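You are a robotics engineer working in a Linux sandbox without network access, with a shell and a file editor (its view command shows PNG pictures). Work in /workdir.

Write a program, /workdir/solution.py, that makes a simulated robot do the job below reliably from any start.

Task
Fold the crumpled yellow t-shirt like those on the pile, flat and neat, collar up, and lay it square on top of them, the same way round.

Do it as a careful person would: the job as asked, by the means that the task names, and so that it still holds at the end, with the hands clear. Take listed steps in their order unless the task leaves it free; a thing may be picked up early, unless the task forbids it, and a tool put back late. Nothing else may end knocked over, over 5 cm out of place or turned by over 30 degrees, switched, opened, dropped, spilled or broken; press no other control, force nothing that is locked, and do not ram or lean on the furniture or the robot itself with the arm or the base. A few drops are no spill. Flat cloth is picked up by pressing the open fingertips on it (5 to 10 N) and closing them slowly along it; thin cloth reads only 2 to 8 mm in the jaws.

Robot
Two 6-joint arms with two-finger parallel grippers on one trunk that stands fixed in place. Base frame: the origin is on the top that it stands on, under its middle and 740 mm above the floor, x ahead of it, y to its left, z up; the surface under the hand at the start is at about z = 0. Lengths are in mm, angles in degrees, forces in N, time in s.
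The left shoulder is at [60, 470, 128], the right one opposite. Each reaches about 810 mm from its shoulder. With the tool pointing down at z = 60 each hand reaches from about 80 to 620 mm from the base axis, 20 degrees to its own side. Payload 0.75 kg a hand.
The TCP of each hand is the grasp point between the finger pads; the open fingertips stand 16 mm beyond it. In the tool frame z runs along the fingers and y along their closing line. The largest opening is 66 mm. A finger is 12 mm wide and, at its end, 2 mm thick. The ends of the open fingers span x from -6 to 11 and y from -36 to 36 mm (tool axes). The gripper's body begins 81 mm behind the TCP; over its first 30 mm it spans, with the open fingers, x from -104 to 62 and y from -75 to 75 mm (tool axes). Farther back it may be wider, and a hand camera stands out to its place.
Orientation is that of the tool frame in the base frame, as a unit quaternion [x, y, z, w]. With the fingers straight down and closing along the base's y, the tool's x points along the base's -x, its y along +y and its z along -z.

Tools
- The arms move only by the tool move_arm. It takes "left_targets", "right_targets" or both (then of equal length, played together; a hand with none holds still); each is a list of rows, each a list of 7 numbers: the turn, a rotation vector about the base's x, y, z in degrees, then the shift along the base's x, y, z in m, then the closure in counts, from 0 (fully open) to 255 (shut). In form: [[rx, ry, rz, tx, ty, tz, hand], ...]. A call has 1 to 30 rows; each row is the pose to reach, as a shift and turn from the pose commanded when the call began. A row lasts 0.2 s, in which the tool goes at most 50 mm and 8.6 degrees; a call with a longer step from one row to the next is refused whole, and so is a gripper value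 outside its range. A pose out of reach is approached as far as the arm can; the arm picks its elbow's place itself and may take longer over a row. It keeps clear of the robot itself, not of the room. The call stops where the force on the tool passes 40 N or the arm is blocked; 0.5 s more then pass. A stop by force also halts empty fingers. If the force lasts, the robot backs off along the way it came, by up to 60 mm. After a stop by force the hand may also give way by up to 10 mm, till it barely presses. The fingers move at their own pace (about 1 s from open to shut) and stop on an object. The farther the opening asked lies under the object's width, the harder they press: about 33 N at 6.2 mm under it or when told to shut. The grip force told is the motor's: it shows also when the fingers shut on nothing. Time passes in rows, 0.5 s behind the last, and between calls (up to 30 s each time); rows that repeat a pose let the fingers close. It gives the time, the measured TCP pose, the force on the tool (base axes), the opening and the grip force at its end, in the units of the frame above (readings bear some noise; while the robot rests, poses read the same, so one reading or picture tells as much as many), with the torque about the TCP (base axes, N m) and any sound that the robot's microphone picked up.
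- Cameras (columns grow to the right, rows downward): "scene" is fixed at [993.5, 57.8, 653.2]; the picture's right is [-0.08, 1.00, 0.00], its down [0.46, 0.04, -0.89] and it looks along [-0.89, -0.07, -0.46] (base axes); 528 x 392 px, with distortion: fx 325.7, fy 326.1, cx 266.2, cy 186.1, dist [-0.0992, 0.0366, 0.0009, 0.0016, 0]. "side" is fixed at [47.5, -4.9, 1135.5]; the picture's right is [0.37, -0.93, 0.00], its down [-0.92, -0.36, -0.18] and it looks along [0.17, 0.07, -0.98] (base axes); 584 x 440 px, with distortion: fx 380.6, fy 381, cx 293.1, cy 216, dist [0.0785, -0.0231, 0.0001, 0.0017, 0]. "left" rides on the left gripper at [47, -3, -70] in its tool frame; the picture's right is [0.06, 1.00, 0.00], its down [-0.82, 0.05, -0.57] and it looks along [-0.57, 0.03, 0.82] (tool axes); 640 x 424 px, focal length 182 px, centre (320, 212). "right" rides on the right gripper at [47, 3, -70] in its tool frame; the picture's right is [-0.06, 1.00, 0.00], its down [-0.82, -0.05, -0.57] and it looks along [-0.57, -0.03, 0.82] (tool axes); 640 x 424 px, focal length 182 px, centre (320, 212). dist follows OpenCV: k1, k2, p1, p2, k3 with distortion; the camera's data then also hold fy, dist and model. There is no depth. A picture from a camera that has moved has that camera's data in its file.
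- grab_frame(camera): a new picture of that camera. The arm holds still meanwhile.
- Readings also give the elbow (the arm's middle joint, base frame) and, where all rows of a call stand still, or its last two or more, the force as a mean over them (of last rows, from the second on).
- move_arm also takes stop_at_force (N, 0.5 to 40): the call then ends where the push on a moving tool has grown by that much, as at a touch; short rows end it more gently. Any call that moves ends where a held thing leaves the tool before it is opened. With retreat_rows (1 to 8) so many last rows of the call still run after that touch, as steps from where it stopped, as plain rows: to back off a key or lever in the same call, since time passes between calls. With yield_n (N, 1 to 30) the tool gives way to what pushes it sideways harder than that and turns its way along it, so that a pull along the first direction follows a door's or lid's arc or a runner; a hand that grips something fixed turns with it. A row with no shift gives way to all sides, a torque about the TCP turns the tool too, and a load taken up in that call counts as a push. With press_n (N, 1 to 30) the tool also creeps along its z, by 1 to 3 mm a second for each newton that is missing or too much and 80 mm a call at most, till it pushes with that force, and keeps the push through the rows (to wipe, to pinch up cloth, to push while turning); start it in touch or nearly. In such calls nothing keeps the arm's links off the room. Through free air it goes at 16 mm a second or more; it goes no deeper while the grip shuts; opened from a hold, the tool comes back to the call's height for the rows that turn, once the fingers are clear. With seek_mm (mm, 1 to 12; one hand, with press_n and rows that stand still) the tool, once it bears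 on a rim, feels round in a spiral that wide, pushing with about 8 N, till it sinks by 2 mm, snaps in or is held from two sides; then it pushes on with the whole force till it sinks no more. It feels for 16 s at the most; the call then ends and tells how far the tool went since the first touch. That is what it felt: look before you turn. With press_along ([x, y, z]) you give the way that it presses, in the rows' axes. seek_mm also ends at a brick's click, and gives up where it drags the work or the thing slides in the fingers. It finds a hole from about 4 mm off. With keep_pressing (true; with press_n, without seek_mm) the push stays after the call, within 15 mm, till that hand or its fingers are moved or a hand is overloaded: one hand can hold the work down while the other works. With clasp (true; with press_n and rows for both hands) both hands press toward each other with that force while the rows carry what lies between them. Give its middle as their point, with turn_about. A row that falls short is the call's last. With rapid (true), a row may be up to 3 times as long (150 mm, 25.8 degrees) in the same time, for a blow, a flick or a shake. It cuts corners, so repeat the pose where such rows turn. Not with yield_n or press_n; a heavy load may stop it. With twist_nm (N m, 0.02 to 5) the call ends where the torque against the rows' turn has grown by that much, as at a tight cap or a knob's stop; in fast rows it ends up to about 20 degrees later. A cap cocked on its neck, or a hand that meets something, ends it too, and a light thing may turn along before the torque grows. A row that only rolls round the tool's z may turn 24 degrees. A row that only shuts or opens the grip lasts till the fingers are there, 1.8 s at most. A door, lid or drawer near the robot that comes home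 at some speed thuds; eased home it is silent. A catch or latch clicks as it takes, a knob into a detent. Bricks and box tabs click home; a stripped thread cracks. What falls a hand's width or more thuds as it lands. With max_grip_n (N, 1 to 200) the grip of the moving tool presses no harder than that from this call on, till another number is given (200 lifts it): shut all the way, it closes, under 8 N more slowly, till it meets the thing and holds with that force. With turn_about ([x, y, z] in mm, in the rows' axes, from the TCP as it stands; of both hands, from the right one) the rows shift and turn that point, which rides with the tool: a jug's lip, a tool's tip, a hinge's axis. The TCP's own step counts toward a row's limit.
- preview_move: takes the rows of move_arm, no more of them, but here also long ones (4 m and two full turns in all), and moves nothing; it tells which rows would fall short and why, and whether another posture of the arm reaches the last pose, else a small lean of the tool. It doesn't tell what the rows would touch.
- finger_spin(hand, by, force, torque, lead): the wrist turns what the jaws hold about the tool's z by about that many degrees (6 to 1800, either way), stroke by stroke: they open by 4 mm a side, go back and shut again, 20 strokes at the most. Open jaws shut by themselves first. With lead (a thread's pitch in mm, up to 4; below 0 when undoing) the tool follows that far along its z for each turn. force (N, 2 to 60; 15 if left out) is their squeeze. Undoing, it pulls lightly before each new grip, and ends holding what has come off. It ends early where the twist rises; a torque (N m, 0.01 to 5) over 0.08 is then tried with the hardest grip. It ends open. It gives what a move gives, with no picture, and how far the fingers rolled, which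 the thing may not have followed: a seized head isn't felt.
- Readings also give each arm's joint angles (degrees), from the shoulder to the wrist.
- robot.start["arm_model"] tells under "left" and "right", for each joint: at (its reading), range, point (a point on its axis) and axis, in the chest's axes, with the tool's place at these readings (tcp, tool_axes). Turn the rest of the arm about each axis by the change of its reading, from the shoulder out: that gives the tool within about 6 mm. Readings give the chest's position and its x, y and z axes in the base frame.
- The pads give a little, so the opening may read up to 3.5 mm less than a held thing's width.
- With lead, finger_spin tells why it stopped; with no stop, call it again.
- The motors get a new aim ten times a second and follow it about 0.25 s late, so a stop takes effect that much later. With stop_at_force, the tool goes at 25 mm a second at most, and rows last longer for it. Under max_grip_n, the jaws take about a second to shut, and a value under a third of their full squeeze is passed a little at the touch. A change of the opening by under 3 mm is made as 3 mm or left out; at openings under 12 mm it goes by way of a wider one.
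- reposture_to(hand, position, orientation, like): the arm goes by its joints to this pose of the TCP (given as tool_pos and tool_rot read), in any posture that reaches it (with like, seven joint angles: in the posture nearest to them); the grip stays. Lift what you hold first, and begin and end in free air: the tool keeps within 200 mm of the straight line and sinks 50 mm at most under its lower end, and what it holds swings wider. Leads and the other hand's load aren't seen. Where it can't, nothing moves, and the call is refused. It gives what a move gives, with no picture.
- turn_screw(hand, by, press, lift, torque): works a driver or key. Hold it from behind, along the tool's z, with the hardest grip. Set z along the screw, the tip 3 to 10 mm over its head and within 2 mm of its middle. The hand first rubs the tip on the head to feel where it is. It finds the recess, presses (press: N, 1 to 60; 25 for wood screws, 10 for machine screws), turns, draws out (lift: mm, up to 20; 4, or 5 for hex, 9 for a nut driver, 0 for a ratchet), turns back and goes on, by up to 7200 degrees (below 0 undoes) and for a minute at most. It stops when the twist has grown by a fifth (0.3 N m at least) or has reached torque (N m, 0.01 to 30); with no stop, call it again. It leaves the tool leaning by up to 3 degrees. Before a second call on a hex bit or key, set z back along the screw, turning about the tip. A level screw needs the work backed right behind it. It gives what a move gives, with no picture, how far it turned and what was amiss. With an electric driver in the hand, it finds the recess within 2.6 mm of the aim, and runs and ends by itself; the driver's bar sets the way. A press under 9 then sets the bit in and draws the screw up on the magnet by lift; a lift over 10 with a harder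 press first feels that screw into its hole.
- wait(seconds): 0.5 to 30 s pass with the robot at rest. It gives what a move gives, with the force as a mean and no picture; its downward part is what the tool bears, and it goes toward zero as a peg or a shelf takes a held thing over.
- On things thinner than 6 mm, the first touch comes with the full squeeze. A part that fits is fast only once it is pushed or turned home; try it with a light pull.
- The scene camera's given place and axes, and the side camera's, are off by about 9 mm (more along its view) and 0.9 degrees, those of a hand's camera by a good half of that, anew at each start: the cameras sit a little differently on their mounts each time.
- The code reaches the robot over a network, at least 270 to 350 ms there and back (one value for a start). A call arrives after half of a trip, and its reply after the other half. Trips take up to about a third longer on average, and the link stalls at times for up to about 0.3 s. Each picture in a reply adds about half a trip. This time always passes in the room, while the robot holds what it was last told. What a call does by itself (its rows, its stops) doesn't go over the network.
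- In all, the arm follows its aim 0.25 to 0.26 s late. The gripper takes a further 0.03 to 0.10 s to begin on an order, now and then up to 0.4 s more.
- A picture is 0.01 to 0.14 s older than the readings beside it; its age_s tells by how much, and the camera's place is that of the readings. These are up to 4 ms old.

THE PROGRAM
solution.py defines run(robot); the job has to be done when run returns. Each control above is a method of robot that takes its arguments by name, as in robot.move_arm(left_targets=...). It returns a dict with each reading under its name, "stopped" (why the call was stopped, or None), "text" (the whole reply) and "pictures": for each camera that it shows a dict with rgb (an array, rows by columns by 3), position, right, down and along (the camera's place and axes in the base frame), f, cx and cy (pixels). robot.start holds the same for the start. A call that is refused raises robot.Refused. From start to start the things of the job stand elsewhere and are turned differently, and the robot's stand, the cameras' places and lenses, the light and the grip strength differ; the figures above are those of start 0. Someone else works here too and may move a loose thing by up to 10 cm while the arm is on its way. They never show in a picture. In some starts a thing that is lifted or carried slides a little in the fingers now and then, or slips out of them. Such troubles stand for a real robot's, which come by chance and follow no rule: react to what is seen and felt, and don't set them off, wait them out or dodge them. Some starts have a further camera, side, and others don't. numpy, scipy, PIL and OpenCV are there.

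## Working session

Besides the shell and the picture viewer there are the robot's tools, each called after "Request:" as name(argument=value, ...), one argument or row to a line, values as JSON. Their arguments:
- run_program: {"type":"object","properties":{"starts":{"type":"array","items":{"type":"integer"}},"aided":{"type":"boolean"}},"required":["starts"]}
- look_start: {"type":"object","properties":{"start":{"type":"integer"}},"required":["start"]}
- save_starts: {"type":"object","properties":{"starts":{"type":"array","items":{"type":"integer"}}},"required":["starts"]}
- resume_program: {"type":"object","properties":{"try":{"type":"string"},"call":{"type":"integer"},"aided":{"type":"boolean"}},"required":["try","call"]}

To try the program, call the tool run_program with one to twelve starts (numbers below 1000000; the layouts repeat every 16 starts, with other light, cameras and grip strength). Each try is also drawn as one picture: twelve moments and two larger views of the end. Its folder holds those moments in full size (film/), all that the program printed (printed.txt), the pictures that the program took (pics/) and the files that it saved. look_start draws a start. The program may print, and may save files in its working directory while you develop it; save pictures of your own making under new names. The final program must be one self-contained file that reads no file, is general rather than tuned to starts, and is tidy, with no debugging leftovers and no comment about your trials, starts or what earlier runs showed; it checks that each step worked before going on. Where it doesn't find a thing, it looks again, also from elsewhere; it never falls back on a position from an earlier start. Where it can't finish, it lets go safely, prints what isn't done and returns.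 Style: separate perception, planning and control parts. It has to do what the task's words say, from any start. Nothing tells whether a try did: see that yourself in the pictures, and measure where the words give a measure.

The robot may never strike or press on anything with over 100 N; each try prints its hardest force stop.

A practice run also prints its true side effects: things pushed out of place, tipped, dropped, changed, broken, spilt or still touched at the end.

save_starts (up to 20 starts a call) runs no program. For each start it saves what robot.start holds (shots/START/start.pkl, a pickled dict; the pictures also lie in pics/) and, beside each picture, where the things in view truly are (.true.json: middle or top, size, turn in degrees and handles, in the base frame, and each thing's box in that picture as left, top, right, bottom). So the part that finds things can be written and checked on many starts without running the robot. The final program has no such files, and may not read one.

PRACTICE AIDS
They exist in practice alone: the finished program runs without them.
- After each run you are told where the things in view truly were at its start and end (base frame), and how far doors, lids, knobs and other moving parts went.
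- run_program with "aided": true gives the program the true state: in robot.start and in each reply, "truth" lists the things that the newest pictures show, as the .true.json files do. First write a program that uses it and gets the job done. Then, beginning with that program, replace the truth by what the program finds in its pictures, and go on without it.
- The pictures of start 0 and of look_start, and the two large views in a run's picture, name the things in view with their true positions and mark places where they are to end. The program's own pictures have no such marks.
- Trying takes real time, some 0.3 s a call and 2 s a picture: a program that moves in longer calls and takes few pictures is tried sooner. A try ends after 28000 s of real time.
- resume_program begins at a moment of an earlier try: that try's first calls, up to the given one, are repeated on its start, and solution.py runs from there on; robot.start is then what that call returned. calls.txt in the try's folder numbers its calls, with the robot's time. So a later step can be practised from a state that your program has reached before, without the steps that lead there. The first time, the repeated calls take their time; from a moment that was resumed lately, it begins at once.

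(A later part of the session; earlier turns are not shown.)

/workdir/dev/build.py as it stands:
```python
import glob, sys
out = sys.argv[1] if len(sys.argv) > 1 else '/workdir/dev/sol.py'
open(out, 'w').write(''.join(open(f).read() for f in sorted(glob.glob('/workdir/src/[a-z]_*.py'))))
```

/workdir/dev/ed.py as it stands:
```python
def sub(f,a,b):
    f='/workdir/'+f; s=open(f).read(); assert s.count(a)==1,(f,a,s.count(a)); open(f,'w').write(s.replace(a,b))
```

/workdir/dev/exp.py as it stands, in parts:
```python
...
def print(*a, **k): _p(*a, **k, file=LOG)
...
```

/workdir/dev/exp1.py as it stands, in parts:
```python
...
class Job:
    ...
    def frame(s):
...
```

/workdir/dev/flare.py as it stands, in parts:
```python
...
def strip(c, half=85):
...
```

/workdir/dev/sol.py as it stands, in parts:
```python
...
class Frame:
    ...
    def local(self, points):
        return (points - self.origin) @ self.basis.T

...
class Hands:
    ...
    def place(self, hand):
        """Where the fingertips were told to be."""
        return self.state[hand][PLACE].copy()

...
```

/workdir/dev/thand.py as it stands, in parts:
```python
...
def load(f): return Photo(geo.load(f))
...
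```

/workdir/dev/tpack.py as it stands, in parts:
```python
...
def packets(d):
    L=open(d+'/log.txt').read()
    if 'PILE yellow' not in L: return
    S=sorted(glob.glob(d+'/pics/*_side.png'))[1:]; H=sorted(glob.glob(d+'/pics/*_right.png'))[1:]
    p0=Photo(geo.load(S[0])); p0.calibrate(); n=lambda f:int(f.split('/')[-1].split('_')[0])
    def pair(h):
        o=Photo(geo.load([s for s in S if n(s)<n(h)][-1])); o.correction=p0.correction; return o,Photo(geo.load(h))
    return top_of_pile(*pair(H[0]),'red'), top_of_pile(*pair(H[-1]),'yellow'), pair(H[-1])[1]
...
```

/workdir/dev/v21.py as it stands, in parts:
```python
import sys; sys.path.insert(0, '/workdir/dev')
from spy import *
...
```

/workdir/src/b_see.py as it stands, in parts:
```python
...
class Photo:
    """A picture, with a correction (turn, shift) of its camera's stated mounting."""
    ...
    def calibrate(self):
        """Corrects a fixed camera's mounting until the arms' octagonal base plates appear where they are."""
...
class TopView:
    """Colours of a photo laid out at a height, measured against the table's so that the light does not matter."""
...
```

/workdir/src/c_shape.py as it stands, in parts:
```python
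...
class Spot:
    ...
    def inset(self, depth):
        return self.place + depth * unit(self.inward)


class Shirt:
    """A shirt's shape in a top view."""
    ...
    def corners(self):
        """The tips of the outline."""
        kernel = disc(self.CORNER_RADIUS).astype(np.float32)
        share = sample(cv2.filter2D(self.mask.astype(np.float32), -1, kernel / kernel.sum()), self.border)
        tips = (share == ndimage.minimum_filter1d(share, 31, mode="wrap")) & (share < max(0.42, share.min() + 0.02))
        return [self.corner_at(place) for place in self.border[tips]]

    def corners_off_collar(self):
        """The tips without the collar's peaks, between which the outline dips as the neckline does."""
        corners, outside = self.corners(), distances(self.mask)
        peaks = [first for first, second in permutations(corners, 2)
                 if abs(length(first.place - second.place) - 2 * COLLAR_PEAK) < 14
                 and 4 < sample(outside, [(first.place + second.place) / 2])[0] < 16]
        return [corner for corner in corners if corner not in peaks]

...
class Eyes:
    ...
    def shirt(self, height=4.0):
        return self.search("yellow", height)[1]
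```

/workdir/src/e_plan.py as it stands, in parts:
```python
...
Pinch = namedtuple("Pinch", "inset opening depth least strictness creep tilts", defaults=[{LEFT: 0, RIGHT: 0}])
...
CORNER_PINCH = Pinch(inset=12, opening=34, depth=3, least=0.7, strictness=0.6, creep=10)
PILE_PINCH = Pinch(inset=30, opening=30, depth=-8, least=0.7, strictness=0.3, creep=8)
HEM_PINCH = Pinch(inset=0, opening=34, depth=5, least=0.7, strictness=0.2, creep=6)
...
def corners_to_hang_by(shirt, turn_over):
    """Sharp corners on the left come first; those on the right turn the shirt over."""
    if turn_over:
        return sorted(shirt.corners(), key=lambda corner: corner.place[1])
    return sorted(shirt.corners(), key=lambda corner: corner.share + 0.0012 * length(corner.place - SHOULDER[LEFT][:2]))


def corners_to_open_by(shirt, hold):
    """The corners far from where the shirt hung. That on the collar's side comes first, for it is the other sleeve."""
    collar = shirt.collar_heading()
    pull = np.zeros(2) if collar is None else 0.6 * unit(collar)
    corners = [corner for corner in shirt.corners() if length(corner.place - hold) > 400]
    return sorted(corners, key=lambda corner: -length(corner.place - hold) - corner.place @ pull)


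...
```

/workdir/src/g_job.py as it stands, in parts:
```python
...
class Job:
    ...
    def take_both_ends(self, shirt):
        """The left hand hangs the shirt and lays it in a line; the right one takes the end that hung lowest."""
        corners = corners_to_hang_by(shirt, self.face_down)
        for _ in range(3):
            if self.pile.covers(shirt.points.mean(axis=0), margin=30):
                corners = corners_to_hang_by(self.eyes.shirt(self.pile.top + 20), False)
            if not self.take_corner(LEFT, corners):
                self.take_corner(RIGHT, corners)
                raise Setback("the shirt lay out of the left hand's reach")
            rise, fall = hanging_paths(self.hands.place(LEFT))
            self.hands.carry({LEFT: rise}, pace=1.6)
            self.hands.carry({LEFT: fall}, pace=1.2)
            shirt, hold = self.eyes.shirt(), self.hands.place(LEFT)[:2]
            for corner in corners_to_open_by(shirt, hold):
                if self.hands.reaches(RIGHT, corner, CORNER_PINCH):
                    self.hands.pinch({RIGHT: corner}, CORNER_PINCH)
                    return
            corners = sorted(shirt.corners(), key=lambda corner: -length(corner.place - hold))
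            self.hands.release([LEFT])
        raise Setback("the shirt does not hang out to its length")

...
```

```bash
cd /workdir; for s in 16 19 23 25; do echo == $s; sed -n '/FORCED/,$p' mock/m_start$s/log.txt | grep -v "  #" | sed -E "s/, \{'left.*\}\)/)/" | cut -c1-130 | head -44; done
```

```text
== 16
FORCED strip
SETBACK in fold_and_stack : forced
LOOK spread area 708
PINCH left [108. 100.] (8, 30, 3, 0.7, 1.0, 10) dev -5 lean [0. 0.] held 4.5 at [108. 100.  15.]
LOOK take_both_ends area 606
PINCH right [442. 161.] (12, 34, 3, 0.7, 0.6, 10) dev 60 lean [38. 29.] held 5.0 at [442. 161.  15.]
LOOK open_out area 776
PINCH left [242. 124.] (12, 34, 3, 0.7, 0.6, 10) dev -10 lean [0. 0.] held 2.5 at [242. 124.  15.]
LOOK open_out area 1146
PINCH left [161. 226.] (12, 34, 3, 0.7, 0.6, 10) dev -5 lean [0. 0.] held 3.5 at [161. 226.  15.]
LOOK open_out area 673
PINCH left [319. 158.] (12, 34, 3, 0.7, 0.6, 10) dev -5 lean [0. 0.] held 3.5 at [319. 158.  15.]
LOOK open_out area 511
SETBACK in fold_and_stack : the shirt's hem does not show
LOOK spread area 445
PINCH left [342. 300.] (8, 30, 3, 0.7, 1.0, 10) dev 5 lean [0. 0.] held 3.5 at [342. 300.  15.]
LOOK take_both_ends area 529
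PINCH right [418.  89.] (12, 34, 3, 0.7, 0.6, 10) dev 0 lean [ 9. 22.] held 3.5 at [418.  89.  15.]
LOOK open_out area 838
PINCH left [246. 232.] (12, 34, 3, 0.7, 0.6, 10) dev 0 lean [0. 0.] held 3.5 at [246. 232.  15.]
LOOK open_out area 1014
PINCH left [202. 256.] (12, 34, 3, 0.7, 0.6, 10) dev 0 lean [0. 0.] held 3.5 at [202. 256.  15.]
LOOK open_out area 913
PINCH left [225. 225.] (12, 34, 3, 0.7, 0.6, 10) dev -5 lean [0. 0.] held 3.5 at [225. 225.  15.]
LOOK open_out area 1061
PINCH left [209. 255.] (0, 34, 5, 0.7, 0.2, 6) dev -20 lean [0. 0.] held 3.5 at [209. 255.  15.]
PINCH right [213. -30.] (0, 34, 5, 0.7, 0.2, 6) dev 25 lean [0. 0.] held 3.5 at [213. -30.  15.]
LOOK spread area 1364
FLAT [91. 36.] 11 W [-155.  155.] [-155.  155.] neck [  0. 422.] u [-223.   -2.] [225. 419.]
FOLD -1 80 spots [-84.   0.] [-88. 399.] ends [-84.  20.] [-88. 401.]
PINCH right [126. -42.] (20, 44, 5, 2.6, 2.0, 0) dev 5 lean [0. 0.] held 3.5 at [126. -42.  15.]
PINCH left [480.  22.] (20, 44, 5, 2.6, 2.0, 0) dev -10 lean [12.  0.] held 4.0 at [480.  22.  15.]
LOOK tuck area 1104
FOLD 1 80 spots [50.  3.] [ 58. 408.] ends [51. 25.] [ 58. 411.]
PINCH right [104.  91.] (20, 44, 5, 2.6, 2.0, 0) dev 5 lean [0. 0.] held 3.5 at [104.  91.  15.]
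PINCH left [461. 166.] (20, 44, 5, 2.6, 2.0, 0) dev -5 lean [0. 0.] held 4.0 at [461. 166.  15.]
LOOK tuck area 722
STRIP [111.  24.] 11 [-87.  84.] [-85.  85.] [-85.  87.] [-92.  90.] [-93.  93.] neck [ 30. 420.] 1.93 0.39 1.93
PILE red [ 133. -254.] 1.6 [177. 216.] 64
TAKE_CREASE | [309.  97.  -4. -79.   8. -43.] lag [-0. -0.  8.] F [ 0.  0. 16.] 66.0 | [321.  32.  -4. 101.  -5.  27.] lag [ 0. -0
EDGE None
EDGE None
TAKE_CREASE | [295.  98.  -9. -79.   8. -43.] lag [ 0.  0. 12.] F [ 0.  0. 25.] 66.0 | [309.  26. -10. 101.  -5.  27.] lag [ 0. -0
EDGE None
== 19
FORCED catch
SETBACK in stack : forced
SETBACK in fold_and_stack : forced
LOOK spread area 191
PINCH left [246. 180.] (8, 30, 3, 0.7, 1.0, 10) dev 0 lean [0. 0.] held 5.5 at [246. 180.  15.]
LOOK take_both_ends area 261
PINCH left [319. 234.] (8, 30, 3, 0.7, 1.0, 10) dev 10 lean [0. 0.] held 3.0 at [319. 233.  15.]
LOOK take_both_ends area 699
PINCH right [299.  62.] (12, 34, 3, 0.7, 0.6, 10) dev -5 lean [0. 0.] held 2.5 at [299.  62.  15.]
LOOK open_out area 816
PINCH right [229.  21.] (12, 34, 3, 0.7, 0.6, 10) dev 5 lean [0. 0.] held 2.5 at [229.  21.  15.]
LOOK open_out area 966
PINCH left [207. 269.] (0, 34, 5, 0.7, 0.2, 6) dev -20 lean [0. 0.] held 3.5 at [207. 269.  15.]
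PINCH right [181. -12.] (0, 34, 5, 0.7, 0.2, 6) dev 30 lean [0. 0.] held 2.5 at [181. -12.  15.]
LOOK spread area 1370
PINCH left [ 130. -100.] (8, 30, 3, 0.7, 1.0, 10) dev 5 lean [0. 0.] held 2.5 at [ 130. -101.   15.]
LOOK take_both_ends area 660
PINCH right [273.  46.] (12, 34, 3, 0.7, 0.6, 10) dev 0 lean [0. 0.] held 2.5 at [273.  46.  15.]
LOOK open_out area 998
PINCH left [186. 213.] (12, 34, 3, 0.7, 0.6, 10) dev -5 lean [0. 0.] held 3.5 at [186. 213.  15.]
LOOK open_out area 1053
PINCH left [197. 255.] (0, 34, 5, 0.7, 0.2, 6) dev -20 lean [0. 0.] held 3.5 at [197. 255.  15.]
PINCH right [199. -28.] (0, 34, 5, 0.7, 0.2, 6) dev 25 lean [0. 0.] held 2.5 at [199. -28.  15.]
LOOK spread area 1370
FLAT [92. 42.] 13 W [-155.  155.] [-154.  155.] neck [  2. 423.] u [-227.   -2.] [217. 420.]
FOLD -1 80 spots [-83.   0.] [-84. 402.] ends [-83.  20.] [-84. 401.]
PINCH right [130. -34.] (20, 44, 5, 2.6, 2.0, 0) dev 5 lean [0. 0.] held 4.5 at [130. -34.  15.]
PINCH left [483.  46.] (20, 44, 5, 2.6, 2.0, 0) dev -5 lean [8. 1.] held 3.5 at [483.  45.  15.]
LOOK tuck area 1109
FOLD 1 80 spots [47.  3.] [ 64. 405.] ends [48. 25.] [ 63. 411.]
PINCH right [104.  94.] (20, 44, 5, 2.6, 2.0, 0) dev 5 lean [0. 0.] held 4.5 at [104.  94.  15.]
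PINCH left [454. 189.] (20, 44, 5, 2.6, 2.0, 0) dev -5 lean [0. 0.] held 4.0 at [454. 189.  15.]
LOOK tuck area 710
STRIP [115.  14.] 16 [-83.  91.] [-87.  85.] [-88.  84.] [-88.  87.] [-87.  92.] neck [ 28. 419.] 1.44 0.61 1.79
PILE red [ 134. -253.] 1.8 [177. 216.] 65
TAKE_CREASE | [306. 100.  -4. -74.  11. -38.] lag [ 0. -0.  7.] F [ 0.  0. 14.] 66.0 | [324.  37.  -4. 106.  -9.  31.] lag [0. 0. 
EDGE None
EDGE None
TAKE_CREASE | [292. 100. -11. -74.  11. -38.] lag [-0. -0. 12.] F [ 0.  0. 25.] 66.0 | [312.  30.  -9. 106.  -9.  31.] lag [ 0. -0
EDGE None
EDGE None
TAKE_CREASE | [292. 100.  13. -74.  11. -38.] lag [-0.  0. -0.] F [0 0 0] 10.0 | [312.  30.  15. 106.  -9.  31.] lag [ 0. -0. -0.]
CARRY | [ 284. -200.  291. -102.   29.  -53.] lag [ 0.  1. -0.] F [0 0 0] 10.0 | [ 288. -278.  292.  106.   27.   43.] lag [ 0.  1
CARRY | [ 281. -201.  259. -100.   25.  -52.] lag [-0.  0.  1.] F [0 0 0] 10.0 | [ 285. -279.  260.  104.   23.   42.] lag [ 0. -0
== 23
FORCED held
SETBACK in stack : forced
SETBACK in fold_and_stack : forced
LOOK spread area 243
PINCH left [289. 190.] (8, 30, 3, 0.7, 1.0, 10) dev 0 lean [0. 0.] held 5.0 at [289. 190.  15.]
LOOK take_both_ends area 362
PINCH left [350. 184.] (8, 30, 3, 0.7, 1.0, 10) dev 10 lean [0. 0.] held 4.5 at [350. 184.  15.]
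LOOK take_both_ends area 539
PINCH left [325. 177.] (8, 30, 3, 0.7, 1.0, 10) dev 5 lean [0. 0.] held 3.0 at [325. 177.  15.]
LOOK take_both_ends area 607
PINCH right [269.  72.] (12, 34, 3, 0.7, 0.6, 10) dev 0 lean [0. 0.] held 3.0 at [269.  72.  15.]
LOOK open_out area 871
PINCH left [238. 230.] (12, 34, 3, 0.7, 0.6, 10) dev 0 lean [0. 0.] held 3.0 at [238. 230.  15.]
LOOK open_out area 1000
PINCH left [202. 249.] (0, 34, 5, 0.7, 0.2, 6) dev -20 lean [0. 0.] held 3.0 at [202. 249.  15.]
PINCH right [211. -33.] (0, 34, 5, 0.7, 0.2, 6) dev 25 lean [0. 0.] held 3.5 at [211. -33.  15.]
LOOK spread area 1364
FLAT [85. 39.] 11 W [-155.  154.] [-154.  154.] neck [  0. 423.] u [-223.   -2.] [227. 420.]
FOLD -1 79 spots [-84.  -0.] [-85. 401.] ends [-84.  20.] [-85. 401.]
PINCH right [120. -40.] (20, 44, 5, 2.6, 2.0, 0) dev 5 lean [0. 0.] held 3.5 at [120. -39.  15.]
PINCH left [475.  27.] (20, 44, 5, 2.6, 2.0, 0) dev -5 lean [12.  1.] held 3.5 at [475.  27.  15.]
LOOK tuck area 1040
FOLD 1 79 spots [50.  5.] [ 57. 408.] ends [50. 28.] [ 59. 413.]
PINCH right [100.  93.] (20, 44, 5, 2.6, 2.0, 0) dev 5 lean [0. 0.] held 3.5 at [100.  93.  15.]
PINCH left [455. 168.] (20, 44, 5, 2.6, 2.0, 0) dev -5 lean [0. 0.] held 4.0 at [455. 168.  15.]
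LOOK tuck area 706
STRIP [110.  25.] 12 [-85.  86.] [-85.  86.] [-86.  86.] [-86.  87.] [-86.  86.] neck [ 20. 419.] 1.02 0.11 1.21
PILE red [ 132. -253.] 1.0 [177. 215.] 67
TAKE_CREASE | [307. 101.  -4. -78.   9. -43.] lag [ 0. -0.  9.] F [ 0.  0. 18.] 66.0 | [321.  37.  -4. 102.  -6.  27.] lag [0. 0. 
EDGE None
EDGE None
TAKE_CREASE | [293. 102.  -8. -78.   9. -43.] lag [-0.  0. 12.] F [ 0.  0. 23.] 66.0 | [309.  32. -11. 102.  -6.  27.] lag [-0.  0
EDGE None
EDGE None
TAKE_CREASE | [293. 102.  16. -78.   9. -43.] lag [-0.  0. -0.] F [0 0 0] 9.5 | [309.  32.  13. 102.  -6.  27.] lag [-0. -0. -0.] 
CARRY | [ 284. -202.  296. -105.   27.  -57.] lag [ 0.  1. -0.] F [0 0 0] 9.5 | [ 287. -279.  293.  104.   29.   38.] lag [ 0.  1.
CARRY | [ 281. -203.  263. -102.   24.  -52.] lag [-0.  0.  0.] F [0 0 0] 9.5 | [ 284. -280.  260.  102.   24.   38.] lag [0. 0. 1
CARRY | [ 241. -204.  247.  -98.   18.  -51.] lag [ 1. -0.  0.] F [0 0 0] 9.5 | [ 244. -281.  244.  100.   18.   37.] lag [1. 0. 0
CARRY | [ 163. -207.  185.  -91.    8.  -47.] lag [1. 0. 0.] F [0 0 0] 9.5 | [ 167. -285.  182.   95.    6.   31.] lag [1. 0. 0.] 
CARRY | [  86. -210.  121.  -85.   -2.  -44.] lag [0. 0. 0.] F [0 0 0] 9.5 | [  89. -288.  118.   91.   -6.   28.] lag [0. 0. 0.] 
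CARRY | [  52. -212.   87.  -83.  -11.  -44.] lag [0. 0. 0.] F [0 0 0] 9.5 | [  55. -290.   84.   90.  -10.   23.] lag [ 0. -0.  0
LOOK stack area 253
BED [  31. -252.] 2.5 aside -3.1 beyond -1.2 sides [-79.  81.] [-109.  101.] [-86.  85.] next None
BRUSH | [ 159. -207.  197.  -87.    2.  -44.] lag [-1. -0. -0.] F [0 0 0] 30.0 | [ 162. -285.  194.   93.   -1.   28.] lag [-1. -0
== 25
FORCED final
SETBACK in fold_and_stack : forced
LOOK spread area 465
LOOK take_both_ends area 397
SETBACK in pinch : the fingers did not catch the cloth
SETBACK in fold_and_stack : the fingers did not catch the cloth
LOOK spread area 465
LOOK take_both_ends area 397
SETBACK in pinch : the fingers did not catch the cloth
SETBACK in fold_and_stack : the fingers did not catch the cloth
LOOK spread area 464
LOOK take_both_ends area 397
SETBACK in pinch : the fingers did not catch the cloth
SETBACK in fold_and_stack : the fingers did not catch the cloth
END ['the shirt is not folded and stacked', 'the fingers did not catch the cloth']
```

```bash
cd /workdir; cat > /tmp/e.py <<'EOF'
import sys; sys.path.insert(0,'/workdir/dev')
from ed import sub
P='src/e_plan.py'; J='src/g_job.py'
sub(P,"PILE_PINCH = Pinch(inset=30, opening=30, depth=-8,","PILE_PINCH = Pinch(inset=30, opening=30, depth=-5,")
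sub(J,"""                corners = corners_to_hang_by(self.eyes.shirt(self.pile.top + 20), False)
""","""                corners = corners_to_unstack_by(self.eyes.shirt(self.pile.top + 20), self.pile)
""")
sub(P,"def corners_to_open_by(",'''def corners_to_unstack_by(shirt, pile):
    """The corners of a shirt on the pile; the shoulder on the left comes first."""
    return sorted(shirt.corners_off_collar(), key=lambda corner: -pile.frame.local(corner.place)[1] - corner.place[1] / 2)


def corners_to_open_by(''')
EOF
python3 /tmp/e.py; python3 dev/build.py; cat > /tmp/t.py <<'EOF'
import sys,glob,re; sys.path.insert(0,'/workdir/dev')
from tpack import *
for d in sorted(glob.glob('/workdir/runs/020_start*')):
    r=packets(d)
    if not r: continue
    S=sorted(glob.glob(d+'/pics/*_side.png'))[1:]; p0=Photo(geo.load(S[0])); p0.calibrate(); o=Photo(geo.load(S[-1])); o.correction=p0.correction
    sh=Shirt(TopView(o,r[0].top+20),'yellow')
    print(d[-11:],[(r[0].frame.local(c.inset(30)).round().tolist(),round(c.inward)) for c in corners_to_unstack_by(sh,r[0])])
EOF
python3 /tmp/t.py; cp dev/v21.py solution.py
```

```text
020_start16 [([61.0, 72.0], -123), ([-60.0, 66.0], 131), ([55.0, -87.0], -51), ([-52.0, -87.0], 56)]
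020_start19 [([77.0, 72.0], -122), ([56.0, -80.0], -50), ([-51.0, -80.0], 37)]
020_start20 [([50.0, 65.0], -132), ([-81.0, 64.0], 119), ([53.0, -95.0], -51), ([-57.0, -98.0], 43)]
020_start21 [([69.0, 58.0], -118), ([-70.0, 74.0], 136), ([49.0, -94.0], -49), ([-75.0, -76.0], 50)]
020_start22 [([59.0, 79.0], -133), ([-75.0, 71.0], 108), ([65.0, -79.0], -43), ([-46.0, -86.0], 46)]
020_start24 [([65.0, 62.0], -127), ([-67.0, 80.0], 136), ([52.0, -87.0], -41), ([-61.0, -83.0], 49)]
020_start25 [([72.0, 77.0], -136), ([-45.0, -88.0], 52)]
020_start26 [([70.0, 61.0], -124), ([-67.0, 64.0], 124), ([53.0, -81.0], -41), ([-46.0, -98.0], 42)]
020_start27 [([71.0, 62.0], -127), ([-68.0, 66.0], 131), ([63.0, -100.0], -48), ([-46.0, -93.0], 39)]
020_start29 [([79.0, 61.0], -127), ([-72.0, 71.0], 125), ([51.0, -83.0], -36), ([-57.0, -91.0], 48)]
```

```bash
cd /workdir; python3 - <<'EOF'
import sys; sys.path.insert(0,'/workdir/dev')
from ed import sub
sub('src/e_plan.py',"sorted(shirt.corners_off_collar(), key=lambda corner: -pile.frame.local(corner.place)[1] - corner.place[1] / 2)","sorted(shirt.corners(), key=lambda corner: -pile.frame.local(corner.place)[1] - 0.7 * corner.place[1])")
EOF
python3 dev/build.py; cp dev/v21.py solution.py
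```

```text
(no output)
```

Request:
run_program(
  starts=[16,29,18,19,20,21,22,23,24,25,26,27],
  aided=true,
)

```text
start 16: the program ran to its end; ended at 284 s after 114 calls; force stops 0; side effects: none; picture: runs/021_start16/film.png
truly, at the start (base frame, mm): yellow t-shirt middle [162.0, 74.0, 22.0], its own corners (two of the hem, then the upper outer ends) [[109.0, 58.0, 3.0], [167.0, 79.0, 2.0], [186.0, 8.0, 1.0], [135.0, 194.0, 2.0]], the middle of its top edge [213.0, 102.0, 2.0], 22% lying open; flat washing basket middle [485.0, -390.0, 38.0], turned 0.0 degrees; folded red t-shirt middle [135.0, -251.0, 52.0], turned -90.0 degrees; folded white t-shirt middle [143.0, -245.0, 31.0], turned -89.0 degrees; orange middle [575.0, -170.0, 35.0], turned -90.0 degrees; folded teal t-shirt middle [135.0, -253.0, 10.0], turned -91.0 degrees; mug middle [565.0, 590.0, 48.0], turned 110.0 degrees
truly, at the end (base frame, mm): yellow t-shirt middle [127.0, -256.0, 76.0], its own corners (two of the hem, then the upper outer ends) [[210.0, -256.0, 74.0], [221.0, -282.0, 67.0], [203.0, -217.0, 73.0], [196.0, -298.0, 80.0]], the middle of its top edge [236.0, -249.0, 64.0], 27% lying open; flat washing basket middle [485.0, -390.0, 38.0], turned 0.0 degrees; mug middle [565.0, 590.0, 48.0], turned 110.0 degrees; folded red t-shirt middle [135.0, -251.0, 52.0], turned -90.0 degrees; folded white t-shirt middle [143.0, -245.0, 31.0], turned -89.0 degrees; folded teal t-shirt middle [135.0, -253.0, 10.0], turned -91.0 degrees
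The shirt lies folded on the pile.

start 29: the program ran to its end; ended at 379 s after 161 calls; force stops 0; side effects: none; picture: runs/021_start29/film.png
truly, at the start (base frame, mm): yellow t-shirt middle [133.0, 158.0, 22.0], its own corners (two of the hem, then the upper outer ends) [[86.0, 128.0, 3.0], [136.0, 164.0, 2.0], [174.0, 101.0, 1.0], [74.0, 266.0, 2.0]], the middle of its top edge [174.0, 199.0, 2.0], 22% lying open; flat washing basket middle [485.0, -390.0, 38.0], turned 0.0 degrees; folded red t-shirt middle [135.0, -251.0, 52.0], turned -90.0 degrees; folded white t-shirt middle [143.0, -245.0, 31.0], turned -89.0 degrees; orange middle [575.0, -170.0, 35.0], turned -90.0 degrees; mug middle [565.0, 590.0, 48.0], turned 110.0 degrees; folded teal t-shirt middle [135.0, -253.0, 10.0], turned -91.0 degrees
truly, at the end (base frame, mm): yellow t-shirt middle [134.0, -257.0, 74.0], its own corners (two of the hem, then the upper outer ends) [[234.0, -171.0, 70.0], [226.0, -261.0, 77.0], [189.0, -229.0, 74.0], [195.0, -262.0, 81.0]], the middle of its top edge [242.0, -260.0, 67.0], 29% lying open; flat washing basket middle [485.0, -390.0, 38.0], turned 0.0 degrees; mug middle [565.0, 590.0, 48.0], turned 110.0 degrees; folded red t-shirt middle [135.0, -251.0, 52.0], turned -90.0 degrees; folded white t-shirt middle [143.0, -245.0, 31.0], turned -89.0 degrees; folded teal t-shirt middle [135.0, -253.0, 10.0], turned -91.0 degrees
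Not done: the shirt is not the pile's size

start 18: the program ran to its end; ended at 367 s after 123 calls; force stops 0; side effects: none; picture: runs/021_start18/film.png
truly, at the start (base frame, mm): yellow t-shirt middle [161.0, 77.0, 22.0], its own corners (two of the hem, then the upper outer ends) [[105.0, 74.0, 3.0], [167.0, 81.0, 2.0], [168.0, 7.0, 1.0], [162.0, 200.0, 2.0]], the middle of its top edge [216.0, 93.0, 2.0], 22% lying open; flat washing basket middle [485.0, -390.0, 38.0], turned 0.0 degrees; folded red t-shirt middle [135.0, -251.0, 52.0], turned -90.0 degrees; folded white t-shirt middle [143.0, -245.0, 31.0], turned -89.0 degrees; orange middle [575.0, -170.0, 35.0], turned -90.0 degrees; folded teal t-shirt middle [135.0, -253.0, 10.0], turned -91.0 degrees
truly, at the end (base frame, mm): yellow t-shirt middle [303.0, 152.0, 17.0], its own corners (two of the hem, then the upper outer ends) [[289.0, 18.0, 2.0], [344.0, -87.0, 2.0], [307.0, 132.0, 30.0], [242.0, 334.0, 4.0]], the middle of its top edge [310.0, 316.0, 7.0], 35% lying open; flat washing basket middle [485.0, -390.0, 38.0], turned 0.0 degrees; mug middle [565.0, 590.0, 48.0], turned 110.0 degrees; folded red t-shirt middle [135.0, -251.0, 52.0], turned -90.0 degrees; folded white t-shirt middle [143.0, -245.0, 31.0], turned -89.0 degrees; folded teal t-shirt middle [135.0, -253.0, 10.0], turned -91.0 degrees
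Not done: the shirt is not folded and stacked; out of time

start 19: the program ran to its end; ended at 365 s after 143 calls; force stops 0; side effects: none; picture: runs/021_start19/film.png
truly, at the start (base frame, mm): yellow t-shirt middle [145.0, 144.0, 22.0], its own corners (two of the hem, then the upper outer ends) [[89.0, 143.0, 3.0], [151.0, 148.0, 2.0], [150.0, 74.0, 1.0], [150.0, 267.0, 2.0]], the middle of its top edge [201.0, 158.0, 2.0], 22% lying open; flat washing basket middle [485.0, -390.0, 38.0], turned 0.0 degrees; folded red t-shirt middle [135.0, -251.0, 52.0], turned -90.0 degrees; folded white t-shirt middle [143.0, -245.0, 31.0], turned -89.0 degrees; orange middle [575.0, -170.0, 35.0], turned -90.0 degrees; folded teal t-shirt middle [135.0, -253.0, 10.0], turned -91.0 degrees; mug middle [565.0, 590.0, 48.0], turned 110.0 degrees
truly, at the end (base frame, mm): yellow t-shirt middle [123.0, -252.0, 78.0], its own corners (two of the hem, then the upper outer ends) [[211.0, -218.0, 76.0], [210.0, -263.0, 72.0], [168.0, -205.0, 72.0], [155.0, -305.0, 79.0]], the middle of its top edge [235.0, -263.0, 64.0], 25% lying open; flat washing basket middle [485.0, -390.0, 38.0], turned 0.0 degrees; mug middle [565.0, 590.0, 48.0], turned 110.0 degrees; folded red t-shirt middle [135.0, -251.0, 52.0], turned -90.0 degrees; folded white t-shirt middle [143.0, -245.0, 31.0], turned -89.0 degrees; folded teal t-shirt middle [135.0, -253.0, 10.0], turned -91.0 degrees
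The shirt lies folded on the pile.

start 20: the program ran to its end; ended at 261 s after 107 calls; force stops 0; side effects: none; picture: runs/021_start20/film.png
truly, at the start (base frame, mm): yellow t-shirt middle [217.0, 75.0, 22.0], its own corners (two of the hem, then the upper outer ends) [[162.0, 74.0, 3.0], [224.0, 79.0, 2.0], [223.0, 5.0, 1.0], [224.0, 198.0, 2.0]], the middle of its top edge [274.0, 89.0, 2.0], 22% lying open; flat washing basket middle [485.0, -390.0, 38.0], turned 0.0 degrees; folded red t-shirt middle [135.0, -251.0, 52.0], turned -90.0 degrees; folded white t-shirt middle [143.0, -245.0, 31.0], turned -89.0 degrees; orange middle [575.0, -170.0, 35.0], turned -90.0 degrees; folded teal t-shirt middle [135.0, -253.0, 10.0], turned -91.0 degrees
truly, at the end (base frame, mm): yellow t-shirt middle [121.0, -251.0, 75.0], its own corners (two of the hem, then the upper outer ends) [[221.0, -217.0, 68.0], [219.0, -268.0, 74.0], [176.0, -187.0, 73.0], [155.0, -290.0, 84.0]], the middle of its top edge [234.0, -255.0, 64.0], 26% lying open; flat washing basket middle [485.0, -390.0, 38.0], turned 0.0 degrees; mug middle [565.0, 590.0, 48.0], turned 110.0 degrees; folded red t-shirt middle [135.0, -251.0, 52.0], turned -90.0 degrees; folded white t-shirt middle [143.0, -245.0, 31.0], turned -89.0 degrees; folded teal t-shirt middle [135.0, -253.0, 10.0], turned -91.0 degrees
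The shirt lies folded on the pile.

start 21: the program ran to its end; ended at 391 s after 152 calls; force stops 0; side effects: none; picture: runs/021_start21/film.png
truly, at the start (base frame, mm): yellow t-shirt middle [184.0, 84.0, 22.0], its own corners (two of the hem, then the upper outer ends) [[137.0, 54.0, 3.0], [187.0, 90.0, 2.0], [225.0, 27.0, 1.0], [125.0, 192.0, 2.0]], the middle of its top edge [225.0, 125.0, 2.0], 22% lying open; flat washing basket middle [485.0, -390.0, 38.0], turned 0.0 degrees; folded red t-shirt middle [135.0, -251.0, 52.0], turned -90.0 degrees; folded white t-shirt middle [143.0, -245.0, 31.0], turned -89.0 degrees; orange middle [575.0, -170.0, 35.0], turned -90.0 degrees; folded teal t-shirt middle [135.0, -253.0, 10.0], turned -91.0 degrees
truly, at the end (base frame, mm): yellow t-shirt middle [131.0, -252.0, 78.0], its own corners (two of the hem, then the upper outer ends) [[220.0, -240.0, 70.0], [221.0, -270.0, 68.0], [181.0, -190.0, 78.0], [160.0, -299.0, 75.0]], the middle of its top edge [242.0, -242.0, 64.0], 24% lying open; flat washing basket middle [485.0, -390.0, 38.0], turned 0.0 degrees; mug middle [565.0, 590.0, 48.0], turned 110.0 degrees; folded red t-shirt middle [135.0, -251.0, 52.0], turned -90.0 degrees; folded white t-shirt middle [143.0, -245.0, 31.0], turned -89.0 degrees; folded teal t-shirt middle [135.0, -253.0, 10.0], turned -91.0 degrees
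The shirt lies folded on the pile.

start 22: the program ran to its end; ended at 252 s after 107 calls; force stops 0; side effects: none; picture: runs/021_start22/film.png
truly, at the start (base frame, mm): yellow t-shirt middle [166.0, 82.0, 22.0], its own corners (two of the hem, then the upper outer ends) [[111.0, 82.0, 3.0], [172.0, 86.0, 2.0], [171.0, 12.0, 1.0], [174.0, 205.0, 2.0]], the middle of its top edge [223.0, 95.0, 2.0], 22% lying open; flat washing basket middle [485.0, -390.0, 38.0], turned 0.0 degrees; folded red t-shirt middle [135.0, -251.0, 52.0], turned -90.0 degrees; folded white t-shirt middle [143.0, -245.0, 31.0], turned -89.0 degrees; orange middle [575.0, -170.0, 35.0], turned -90.0 degrees; mug middle [565.0, 590.0, 48.0], turned 110.0 degrees; folded teal t-shirt middle [135.0, -253.0, 10.0], turned -91.0 degrees
truly, at the end (base frame, mm): yellow t-shirt middle [123.0, -254.0, 76.0], its own corners (two of the hem, then the upper outer ends) [[221.0, -223.0, 69.0], [215.0, -290.0, 69.0], [174.0, -215.0, 71.0], [161.0, -304.0, 82.0]], the middle of its top edge [227.0, -277.0, 65.0], 25% lying open; flat washing basket middle [485.0, -390.0, 38.0], turned 0.0 degrees; mug middle [565.0, 590.0, 48.0], turned 110.0 degrees; folded red t-shirt middle [135.0, -251.0, 52.0], turned -90.0 degrees; folded white t-shirt middle [143.0, -245.0, 31.0], turned -89.0 degrees; folded teal t-shirt middle [135.0, -253.0, 10.0], turned -91.0 degrees
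The shirt lies folded on the pile.

start 23: the program ran to its end; ended at 355 s after 131 calls; force stops 1, the hardest at 40 N; side effects: none; picture: runs/021_start23/film.png
truly, at the start (base frame, mm): yellow t-shirt middle [106.0, 149.0, 22.0], its own corners (two of the hem, then the upper outer ends) [[52.0, 139.0, 3.0], [112.0, 153.0, 2.0], [123.0, 81.0, 1.0], [92.0, 271.0, 2.0]], the middle of its top edge [159.0, 171.0, 2.0], 22% lying open; flat washing basket middle [485.0, -390.0, 38.0], turned 0.0 degrees; mug middle [565.0, 590.0, 48.0], turned 110.0 degrees; folded red t-shirt middle [135.0, -251.0, 52.0], turned -90.0 degrees; folded white t-shirt middle [143.0, -245.0, 31.0], turned -89.0 degrees; orange middle [575.0, -170.0, 35.0], turned -90.0 degrees; folded teal t-shirt middle [135.0, -253.0, 10.0], turned -91.0 degrees
truly, at the end (base frame, mm): yellow t-shirt middle [303.0, 124.0, 15.0], its own corners (two of the hem, then the upper outer ends) [[364.0, 361.0, 2.0], [329.0, 162.0, 5.0], [265.0, -132.0, 8.0], [351.0, 235.0, 7.0]], the middle of its top edge [246.0, 6.0, 1.0], 30% lying open; flat washing basket middle [485.0, -390.0, 38.0], turned 0.0 degrees; mug middle [565.0, 590.0, 48.0], turned 110.0 degrees; folded red t-shirt middle [136.0, -263.0, 52.0], turned -90.0 degrees; folded white t-shirt middle [144.0, -247.0, 31.0], turned -89.0 degrees; folded teal t-shirt middle [136.0, -254.0, 10.0], turned -91.0 degrees
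Not done: the shirt is not folded and stacked; out of time

start 24: the program ran to its end; ended at 365 s after 132 calls; force stops 0; side effects: none; picture: runs/021_start24/film.png
truly, at the start (base frame, mm): yellow t-shirt middle [178.0, 84.0, 22.0], its own corners (two of the hem, then the upper outer ends) [[140.0, 44.0, 3.0], [180.0, 91.0, 2.0], [232.0, 39.0, 1.0], [95.0, 175.0, 2.0]], the middle of its top edge [208.0, 134.0, 2.0], 22% lying open; flat washing basket middle [485.0, -390.0, 38.0], turned 0.0 degrees; folded red t-shirt middle [135.0, -251.0, 52.0], turned -90.0 degrees; folded white t-shirt middle [143.0, -245.0, 31.0], turned -89.0 degrees; orange middle [575.0, -170.0, 35.0], turned -90.0 degrees; folded teal t-shirt middle [135.0, -253.0, 10.0], turned -91.0 degrees; mug middle [565.0, 590.0, 48.0], turned 110.0 degrees
truly, at the end (base frame, mm): yellow t-shirt middle [353.0, 96.0, 19.0], its own corners (two of the hem, then the upper outer ends) [[291.0, 248.0, 19.0], [318.0, -45.0, 26.0], [418.0, -79.0, 1.0], [389.0, 263.0, 1.0]], the middle of its top edge [309.0, 86.0, 2.0], 30% lying open; flat washing basket middle [485.0, -390.0, 38.0], turned 0.0 degrees; mug middle [565.0, 590.0, 48.0], turned 110.0 degrees; folded red t-shirt middle [135.0, -251.0, 52.0], turned -90.0 degrees; folded white t-shirt middle [143.0, -245.0, 31.0], turned -89.0 degrees; folded teal t-shirt middle [135.0, -253.0, 10.0], turned -91.0 degrees
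Not done: the shirt is not folded and stacked; out of time

start 25: the program ran to its end; ended at 307 s after 137 calls; force stops 0; side effects: none; picture: runs/021_start25/film.png
truly, at the start (base frame, mm): yellow t-shirt middle [158.0, 151.0, 22.0], its own corners (two of the hem, then the upper outer ends) [[105.0, 134.0, 3.0], [163.0, 156.0, 2.0], [182.0, 85.0, 1.0], [130.0, 270.0, 2.0]], the middle of its top edge [208.0, 179.0, 2.0], 22% lying open; flat washing basket middle [485.0, -390.0, 38.0], turned 0.0 degrees; mug middle [565.0, 590.0, 48.0], turned 110.0 degrees; folded red t-shirt middle [135.0, -251.0, 52.0], turned -90.0 degrees; folded white t-shirt middle [143.0, -245.0, 31.0], turned -89.0 degrees; orange middle [575.0, -170.0, 35.0], turned -90.0 degrees; folded teal t-shirt middle [135.0, -253.0, 10.0], turned -91.0 degrees
truly, at the end (base frame, mm): yellow t-shirt middle [126.0, -249.0, 76.0], its own corners (two of the hem, then the upper outer ends) [[227.0, -217.0, 76.0], [227.0, -248.0, 76.0], [173.0, -190.0, 77.0], [159.0, -302.0, 77.0]], the middle of its top edge [235.0, -261.0, 74.0], 25% lying open; flat washing basket middle [485.0, -390.0, 38.0], turned 0.0 degrees; mug middle [565.0, 590.0, 48.0], turned 110.0 degrees; folded red t-shirt middle [135.0, -251.0, 52.0], turned -90.0 degrees; folded white t-shirt middle [143.0, -245.0, 31.0], turned -89.0 degrees; folded teal t-shirt middle [135.0, -253.0, 10.0], turned -91.0 degrees
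The shirt lies folded on the pile.

start 26: the program ran to its end; ended at 370 s after 156 calls; force stops 0; side effects: none; picture: runs/021_start26/film.png
truly, at the start (base frame, mm): yellow t-shirt middle [180.0, 98.0, 22.0], its own corners (two of the hem, then the upper outer ends) [[125.0, 89.0, 3.0], [185.0, 102.0, 2.0], [195.0, 29.0, 1.0], [169.0, 220.0, 2.0]], the middle of its top edge [234.0, 119.0, 2.0], 22% lying open; flat washing basket middle [485.0, -390.0, 38.0], turned 0.0 degrees; mug middle [565.0, 590.0, 48.0], turned 110.0 degrees; folded red t-shirt middle [135.0, -251.0, 52.0], turned -90.0 degrees; folded white t-shirt middle [143.0, -245.0, 31.0], turned -89.0 degrees; orange middle [575.0, -170.0, 35.0], turned -90.0 degrees; folded teal t-shirt middle [135.0, -253.0, 10.0], turned -91.0 degrees
truly, at the end (base frame, mm): yellow t-shirt middle [132.0, -255.0, 76.0], its own corners (two of the hem, then the upper outer ends) [[204.0, -275.0, 79.0], [221.0, -295.0, 73.0], [191.0, -235.0, 75.0], [178.0, -297.0, 80.0]], the middle of its top edge [236.0, -276.0, 64.0], 26% lying open; flat washing basket middle [485.0, -390.0, 38.0], turned 0.0 degrees; mug middle [565.0, 590.0, 48.0], turned 110.0 degrees; folded red t-shirt middle [133.0, -261.0, 52.0], turned -94.0 degrees; folded white t-shirt middle [140.0, -257.0, 31.0], turned -93.0 degrees; folded teal t-shirt middle [134.0, -261.0, 10.0], turned -94.0 degrees
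Not done: the shirt's edges are off the pile's

start 27: the program ran to its end; ended at 373 s after 149 calls; force stops 0; side effects: none; picture: runs/021_start27/film.png
truly, at the start (base frame, mm): yellow t-shirt middle [204.0, 130.0, 22.0], its own corners (two of the hem, then the upper outer ends) [[151.0, 112.0, 3.0], [208.0, 135.0, 2.0], [229.0, 64.0, 1.0], [173.0, 249.0, 2.0]], the middle of its top edge [253.0, 159.0, 2.0], 22% lying open; folded red t-shirt middle [135.0, -251.0, 52.0], turned -90.0 degrees; folded white t-shirt middle [143.0, -245.0, 31.0], turned -89.0 degrees; mug middle [565.0, 590.0, 48.0], turned 110.0 degrees; folded teal t-shirt middle [135.0, -253.0, 10.0], turned -91.0 degrees; orange middle [575.0, -170.0, 35.0], turned -90.0 degrees
truly, at the end (base frame, mm): yellow t-shirt middle [337.0, 334.0, 11.0], its own corners (two of the hem, then the upper outer ends) [[332.0, 244.0, 12.0], [467.0, 150.0, 7.0], [240.0, 145.0, 2.0], [332.0, 547.0, 26.0]], the middle of its top edge [278.0, 360.0, 25.0], 50% lying open; flat washing basket middle [485.0, -390.0, 38.0], turned 0.0 degrees; mug middle [565.0, 590.0, 48.0], turned 110.0 degrees; folded red t-shirt middle [135.0, -251.0, 52.0], turned -90.0 degrees; folded white t-shirt middle [143.0, -245.0, 31.0], turned -89.0 degrees; folded teal t-shirt middle [135.0, -253.0, 10.0], turned -91.0 degrees
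Not done: the shirt is not folded and stacked; out of time
```

```bash
cd /workdir; cat > dev/story.py <<'EOF'
import sys,re,glob
for a in sys.argv[2:]:
    L=open(f'/workdir/runs/{sys.argv[1]}_start{a}/log.txt').read().split('\n'); out=[]; t=0; n=0
    for l in L:
        m=re.match(r'  #(\d+)( t=([\d.]+))?',l)
        if m:
            n=m[1]; t=m[3] or t
            continue
        if l.startswith('LOOK'): out.append({'spread':'S','take_both_ends':'T','open_out':'O','tuck':'K','stack':'B'}.get(l.split()[1],'L')+n)
        elif l.startswith('SETBACK in fold'): out.append(f'!!{l.split(":",1)[1][:44]} @{t}\n   ')
        elif l.startswith('ERROR in fold'): out.append('ERROR')
        elif l.startswith('STRIP'): out.append('['+l.rsplit(']',1)[1].strip()+']')
        elif l.startswith('RESULT'): out.append('{'+l.split(']',1)[1].split(']')[0].split('[')[1]+' '+l.split('rise')[1][4:]+'}')
        elif l.startswith('FLAT'): out.append('flat')
    print(a,' '.join(out))
EOF
python3 dev/story.py 021 16 18 19 20 21 22 23 24 25 26 27 29
```

```text
16 L2 S7 T12 O17 S25 flat K32 K39 [0.92 0.33 0.36] !! forced @108.7
    S43 T48 O53 O59 S67 flat K74 K81 [0.80 0.87 0.07] B100 B107 {193. 222. 0.46 1.20 0.37 1.26 0.17 0.30 0.13}
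18 L2 S7 T12 O17 S25 flat K34 K43 [0.56 0.18 0.50] !! forced @121.8
    S47 T52 O57 O63 S71 S78 S85 !! the collar does not show at the shirt's far @251.8
    S89 T94 O99 S107 T112 T118 ERROR
19 L2 S7 T12 O17 S25 flat K32 K39 [1.22 0.43 0.36] !! forced @126.8
    S55 T60 T66 O71 S79 T84 O89 O95 S103 flat K110 K117 [1.25 0.44 0.64] B136 {167. 226. 0.98 0.96 0.54 0.49 0.01 0.44 0.27}
20 L2 S7 T12 O17 S25 flat K32 K39 [0.14 0.46 0.79] !! forced @104.5
    S43 T48 O53 O59 S67 flat K74 K81 [0.22 0.33 0.36] B100 {182. 226. 0.22 0.62 0.04 0.38 -0.21 0.14 0.27}
21 L2 S7 T12 O17 S25 flat K32 K41 [0.78 0.75 0.07] !! forced @133.6
    S57 T62 T68 O73 S81 T86 O91 O97 S105 flat K112 K119 [0.84 0.66 0.07] B138 B145 {164. 215. 1.17 1.08 0.42 0.26 0.57 0.36 0.13}
22 L2 S7 T12 O17 S25 flat K32 K39 [0.85 0.42 0.79] !! forced @94.8
    S43 T48 O53 O59 S67 flat K74 K81 [0.60 0.39 0.50] B100 {179. 224. 0.45 0.90 0.94 0.19 -0.47 0.26 0.93}
23 L2 S7 T12 O17 S25 flat K32 K39 [0.76 1.09 0.21] B58 !! forced @134.9
    S62 T67 O72 O78 O84 !! stopped in row 7 (right hand): the force on @212.5
    S91 T96 O101 O107 O113 S121 T126 ERROR
24 L2 S7 T12 O17 O23 O29 O35 S43 flat K50 K57 [0.42 0.45 0.50] B76 !! forced @187.0
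    S80 T85 T91 O96 O102 S110 T115 O120 O126 ERROR
25 L2 S7 T12 O17 S25 flat K32 K39 [0.67 0.35 0.07] B58 {179. 224. 0.41 1.01 0.38 0.35 -0.02 0.17 0.53} !! forced @147.0
    S69 T70 T77 O82 S90 flat K97 K104 [0.53 0.43 0.79] B123 B130 {176. 219. 0.61 1.11 0.23 0.50 0.02 0.22 0.67}
26 L2 S7 T12 O17 S25 flat K32 K39 [0.30 0.50 0.21] B58 B65 B72 !! the collar does not show at the shirt's far @172.8
    S83 T84 T91 O96 O102 O108 S116 flat K123 K130 [0.82 0.25 0.79] B149 {184. 219. 0.18 1.59 0.85 0.74 0.39 0.21 0.67}
27 L2 S7 T12 O17 S25 flat K32 K39 [0.68 0.33 0.07] B58 {194. 226. 0.44 0.68 0.23 0.71 0.03 0.16 0.13} !! forced @142.9
    S69 T70 !! the shirt slipped from the left hand @161.1
    S77 T78 T83 O88 O94 O100 O106 !! the shirt's hem does not show @239.6
    S110 T115 O120 O126 S134 T139 T145 ERROR
29 L2 S7 T12 O17 S25 flat K32 K39 [0.98 0.38 0.07] B58 {180. 223. 0.35 0.89 0.18 0.65 -0.03 0.23 0.27} !! forced @145.0
    S69 T70 !! stopped in row 4 (left hand): the held thin @162.5
    S78 T79 T86 T92 T98 O103 O109 S119 flat K126 K135 [0.40 0.51 0.07] B154 {217. 223. 1.73 1.05 1.06 1.16 -0.27 0.55 1.07}
```

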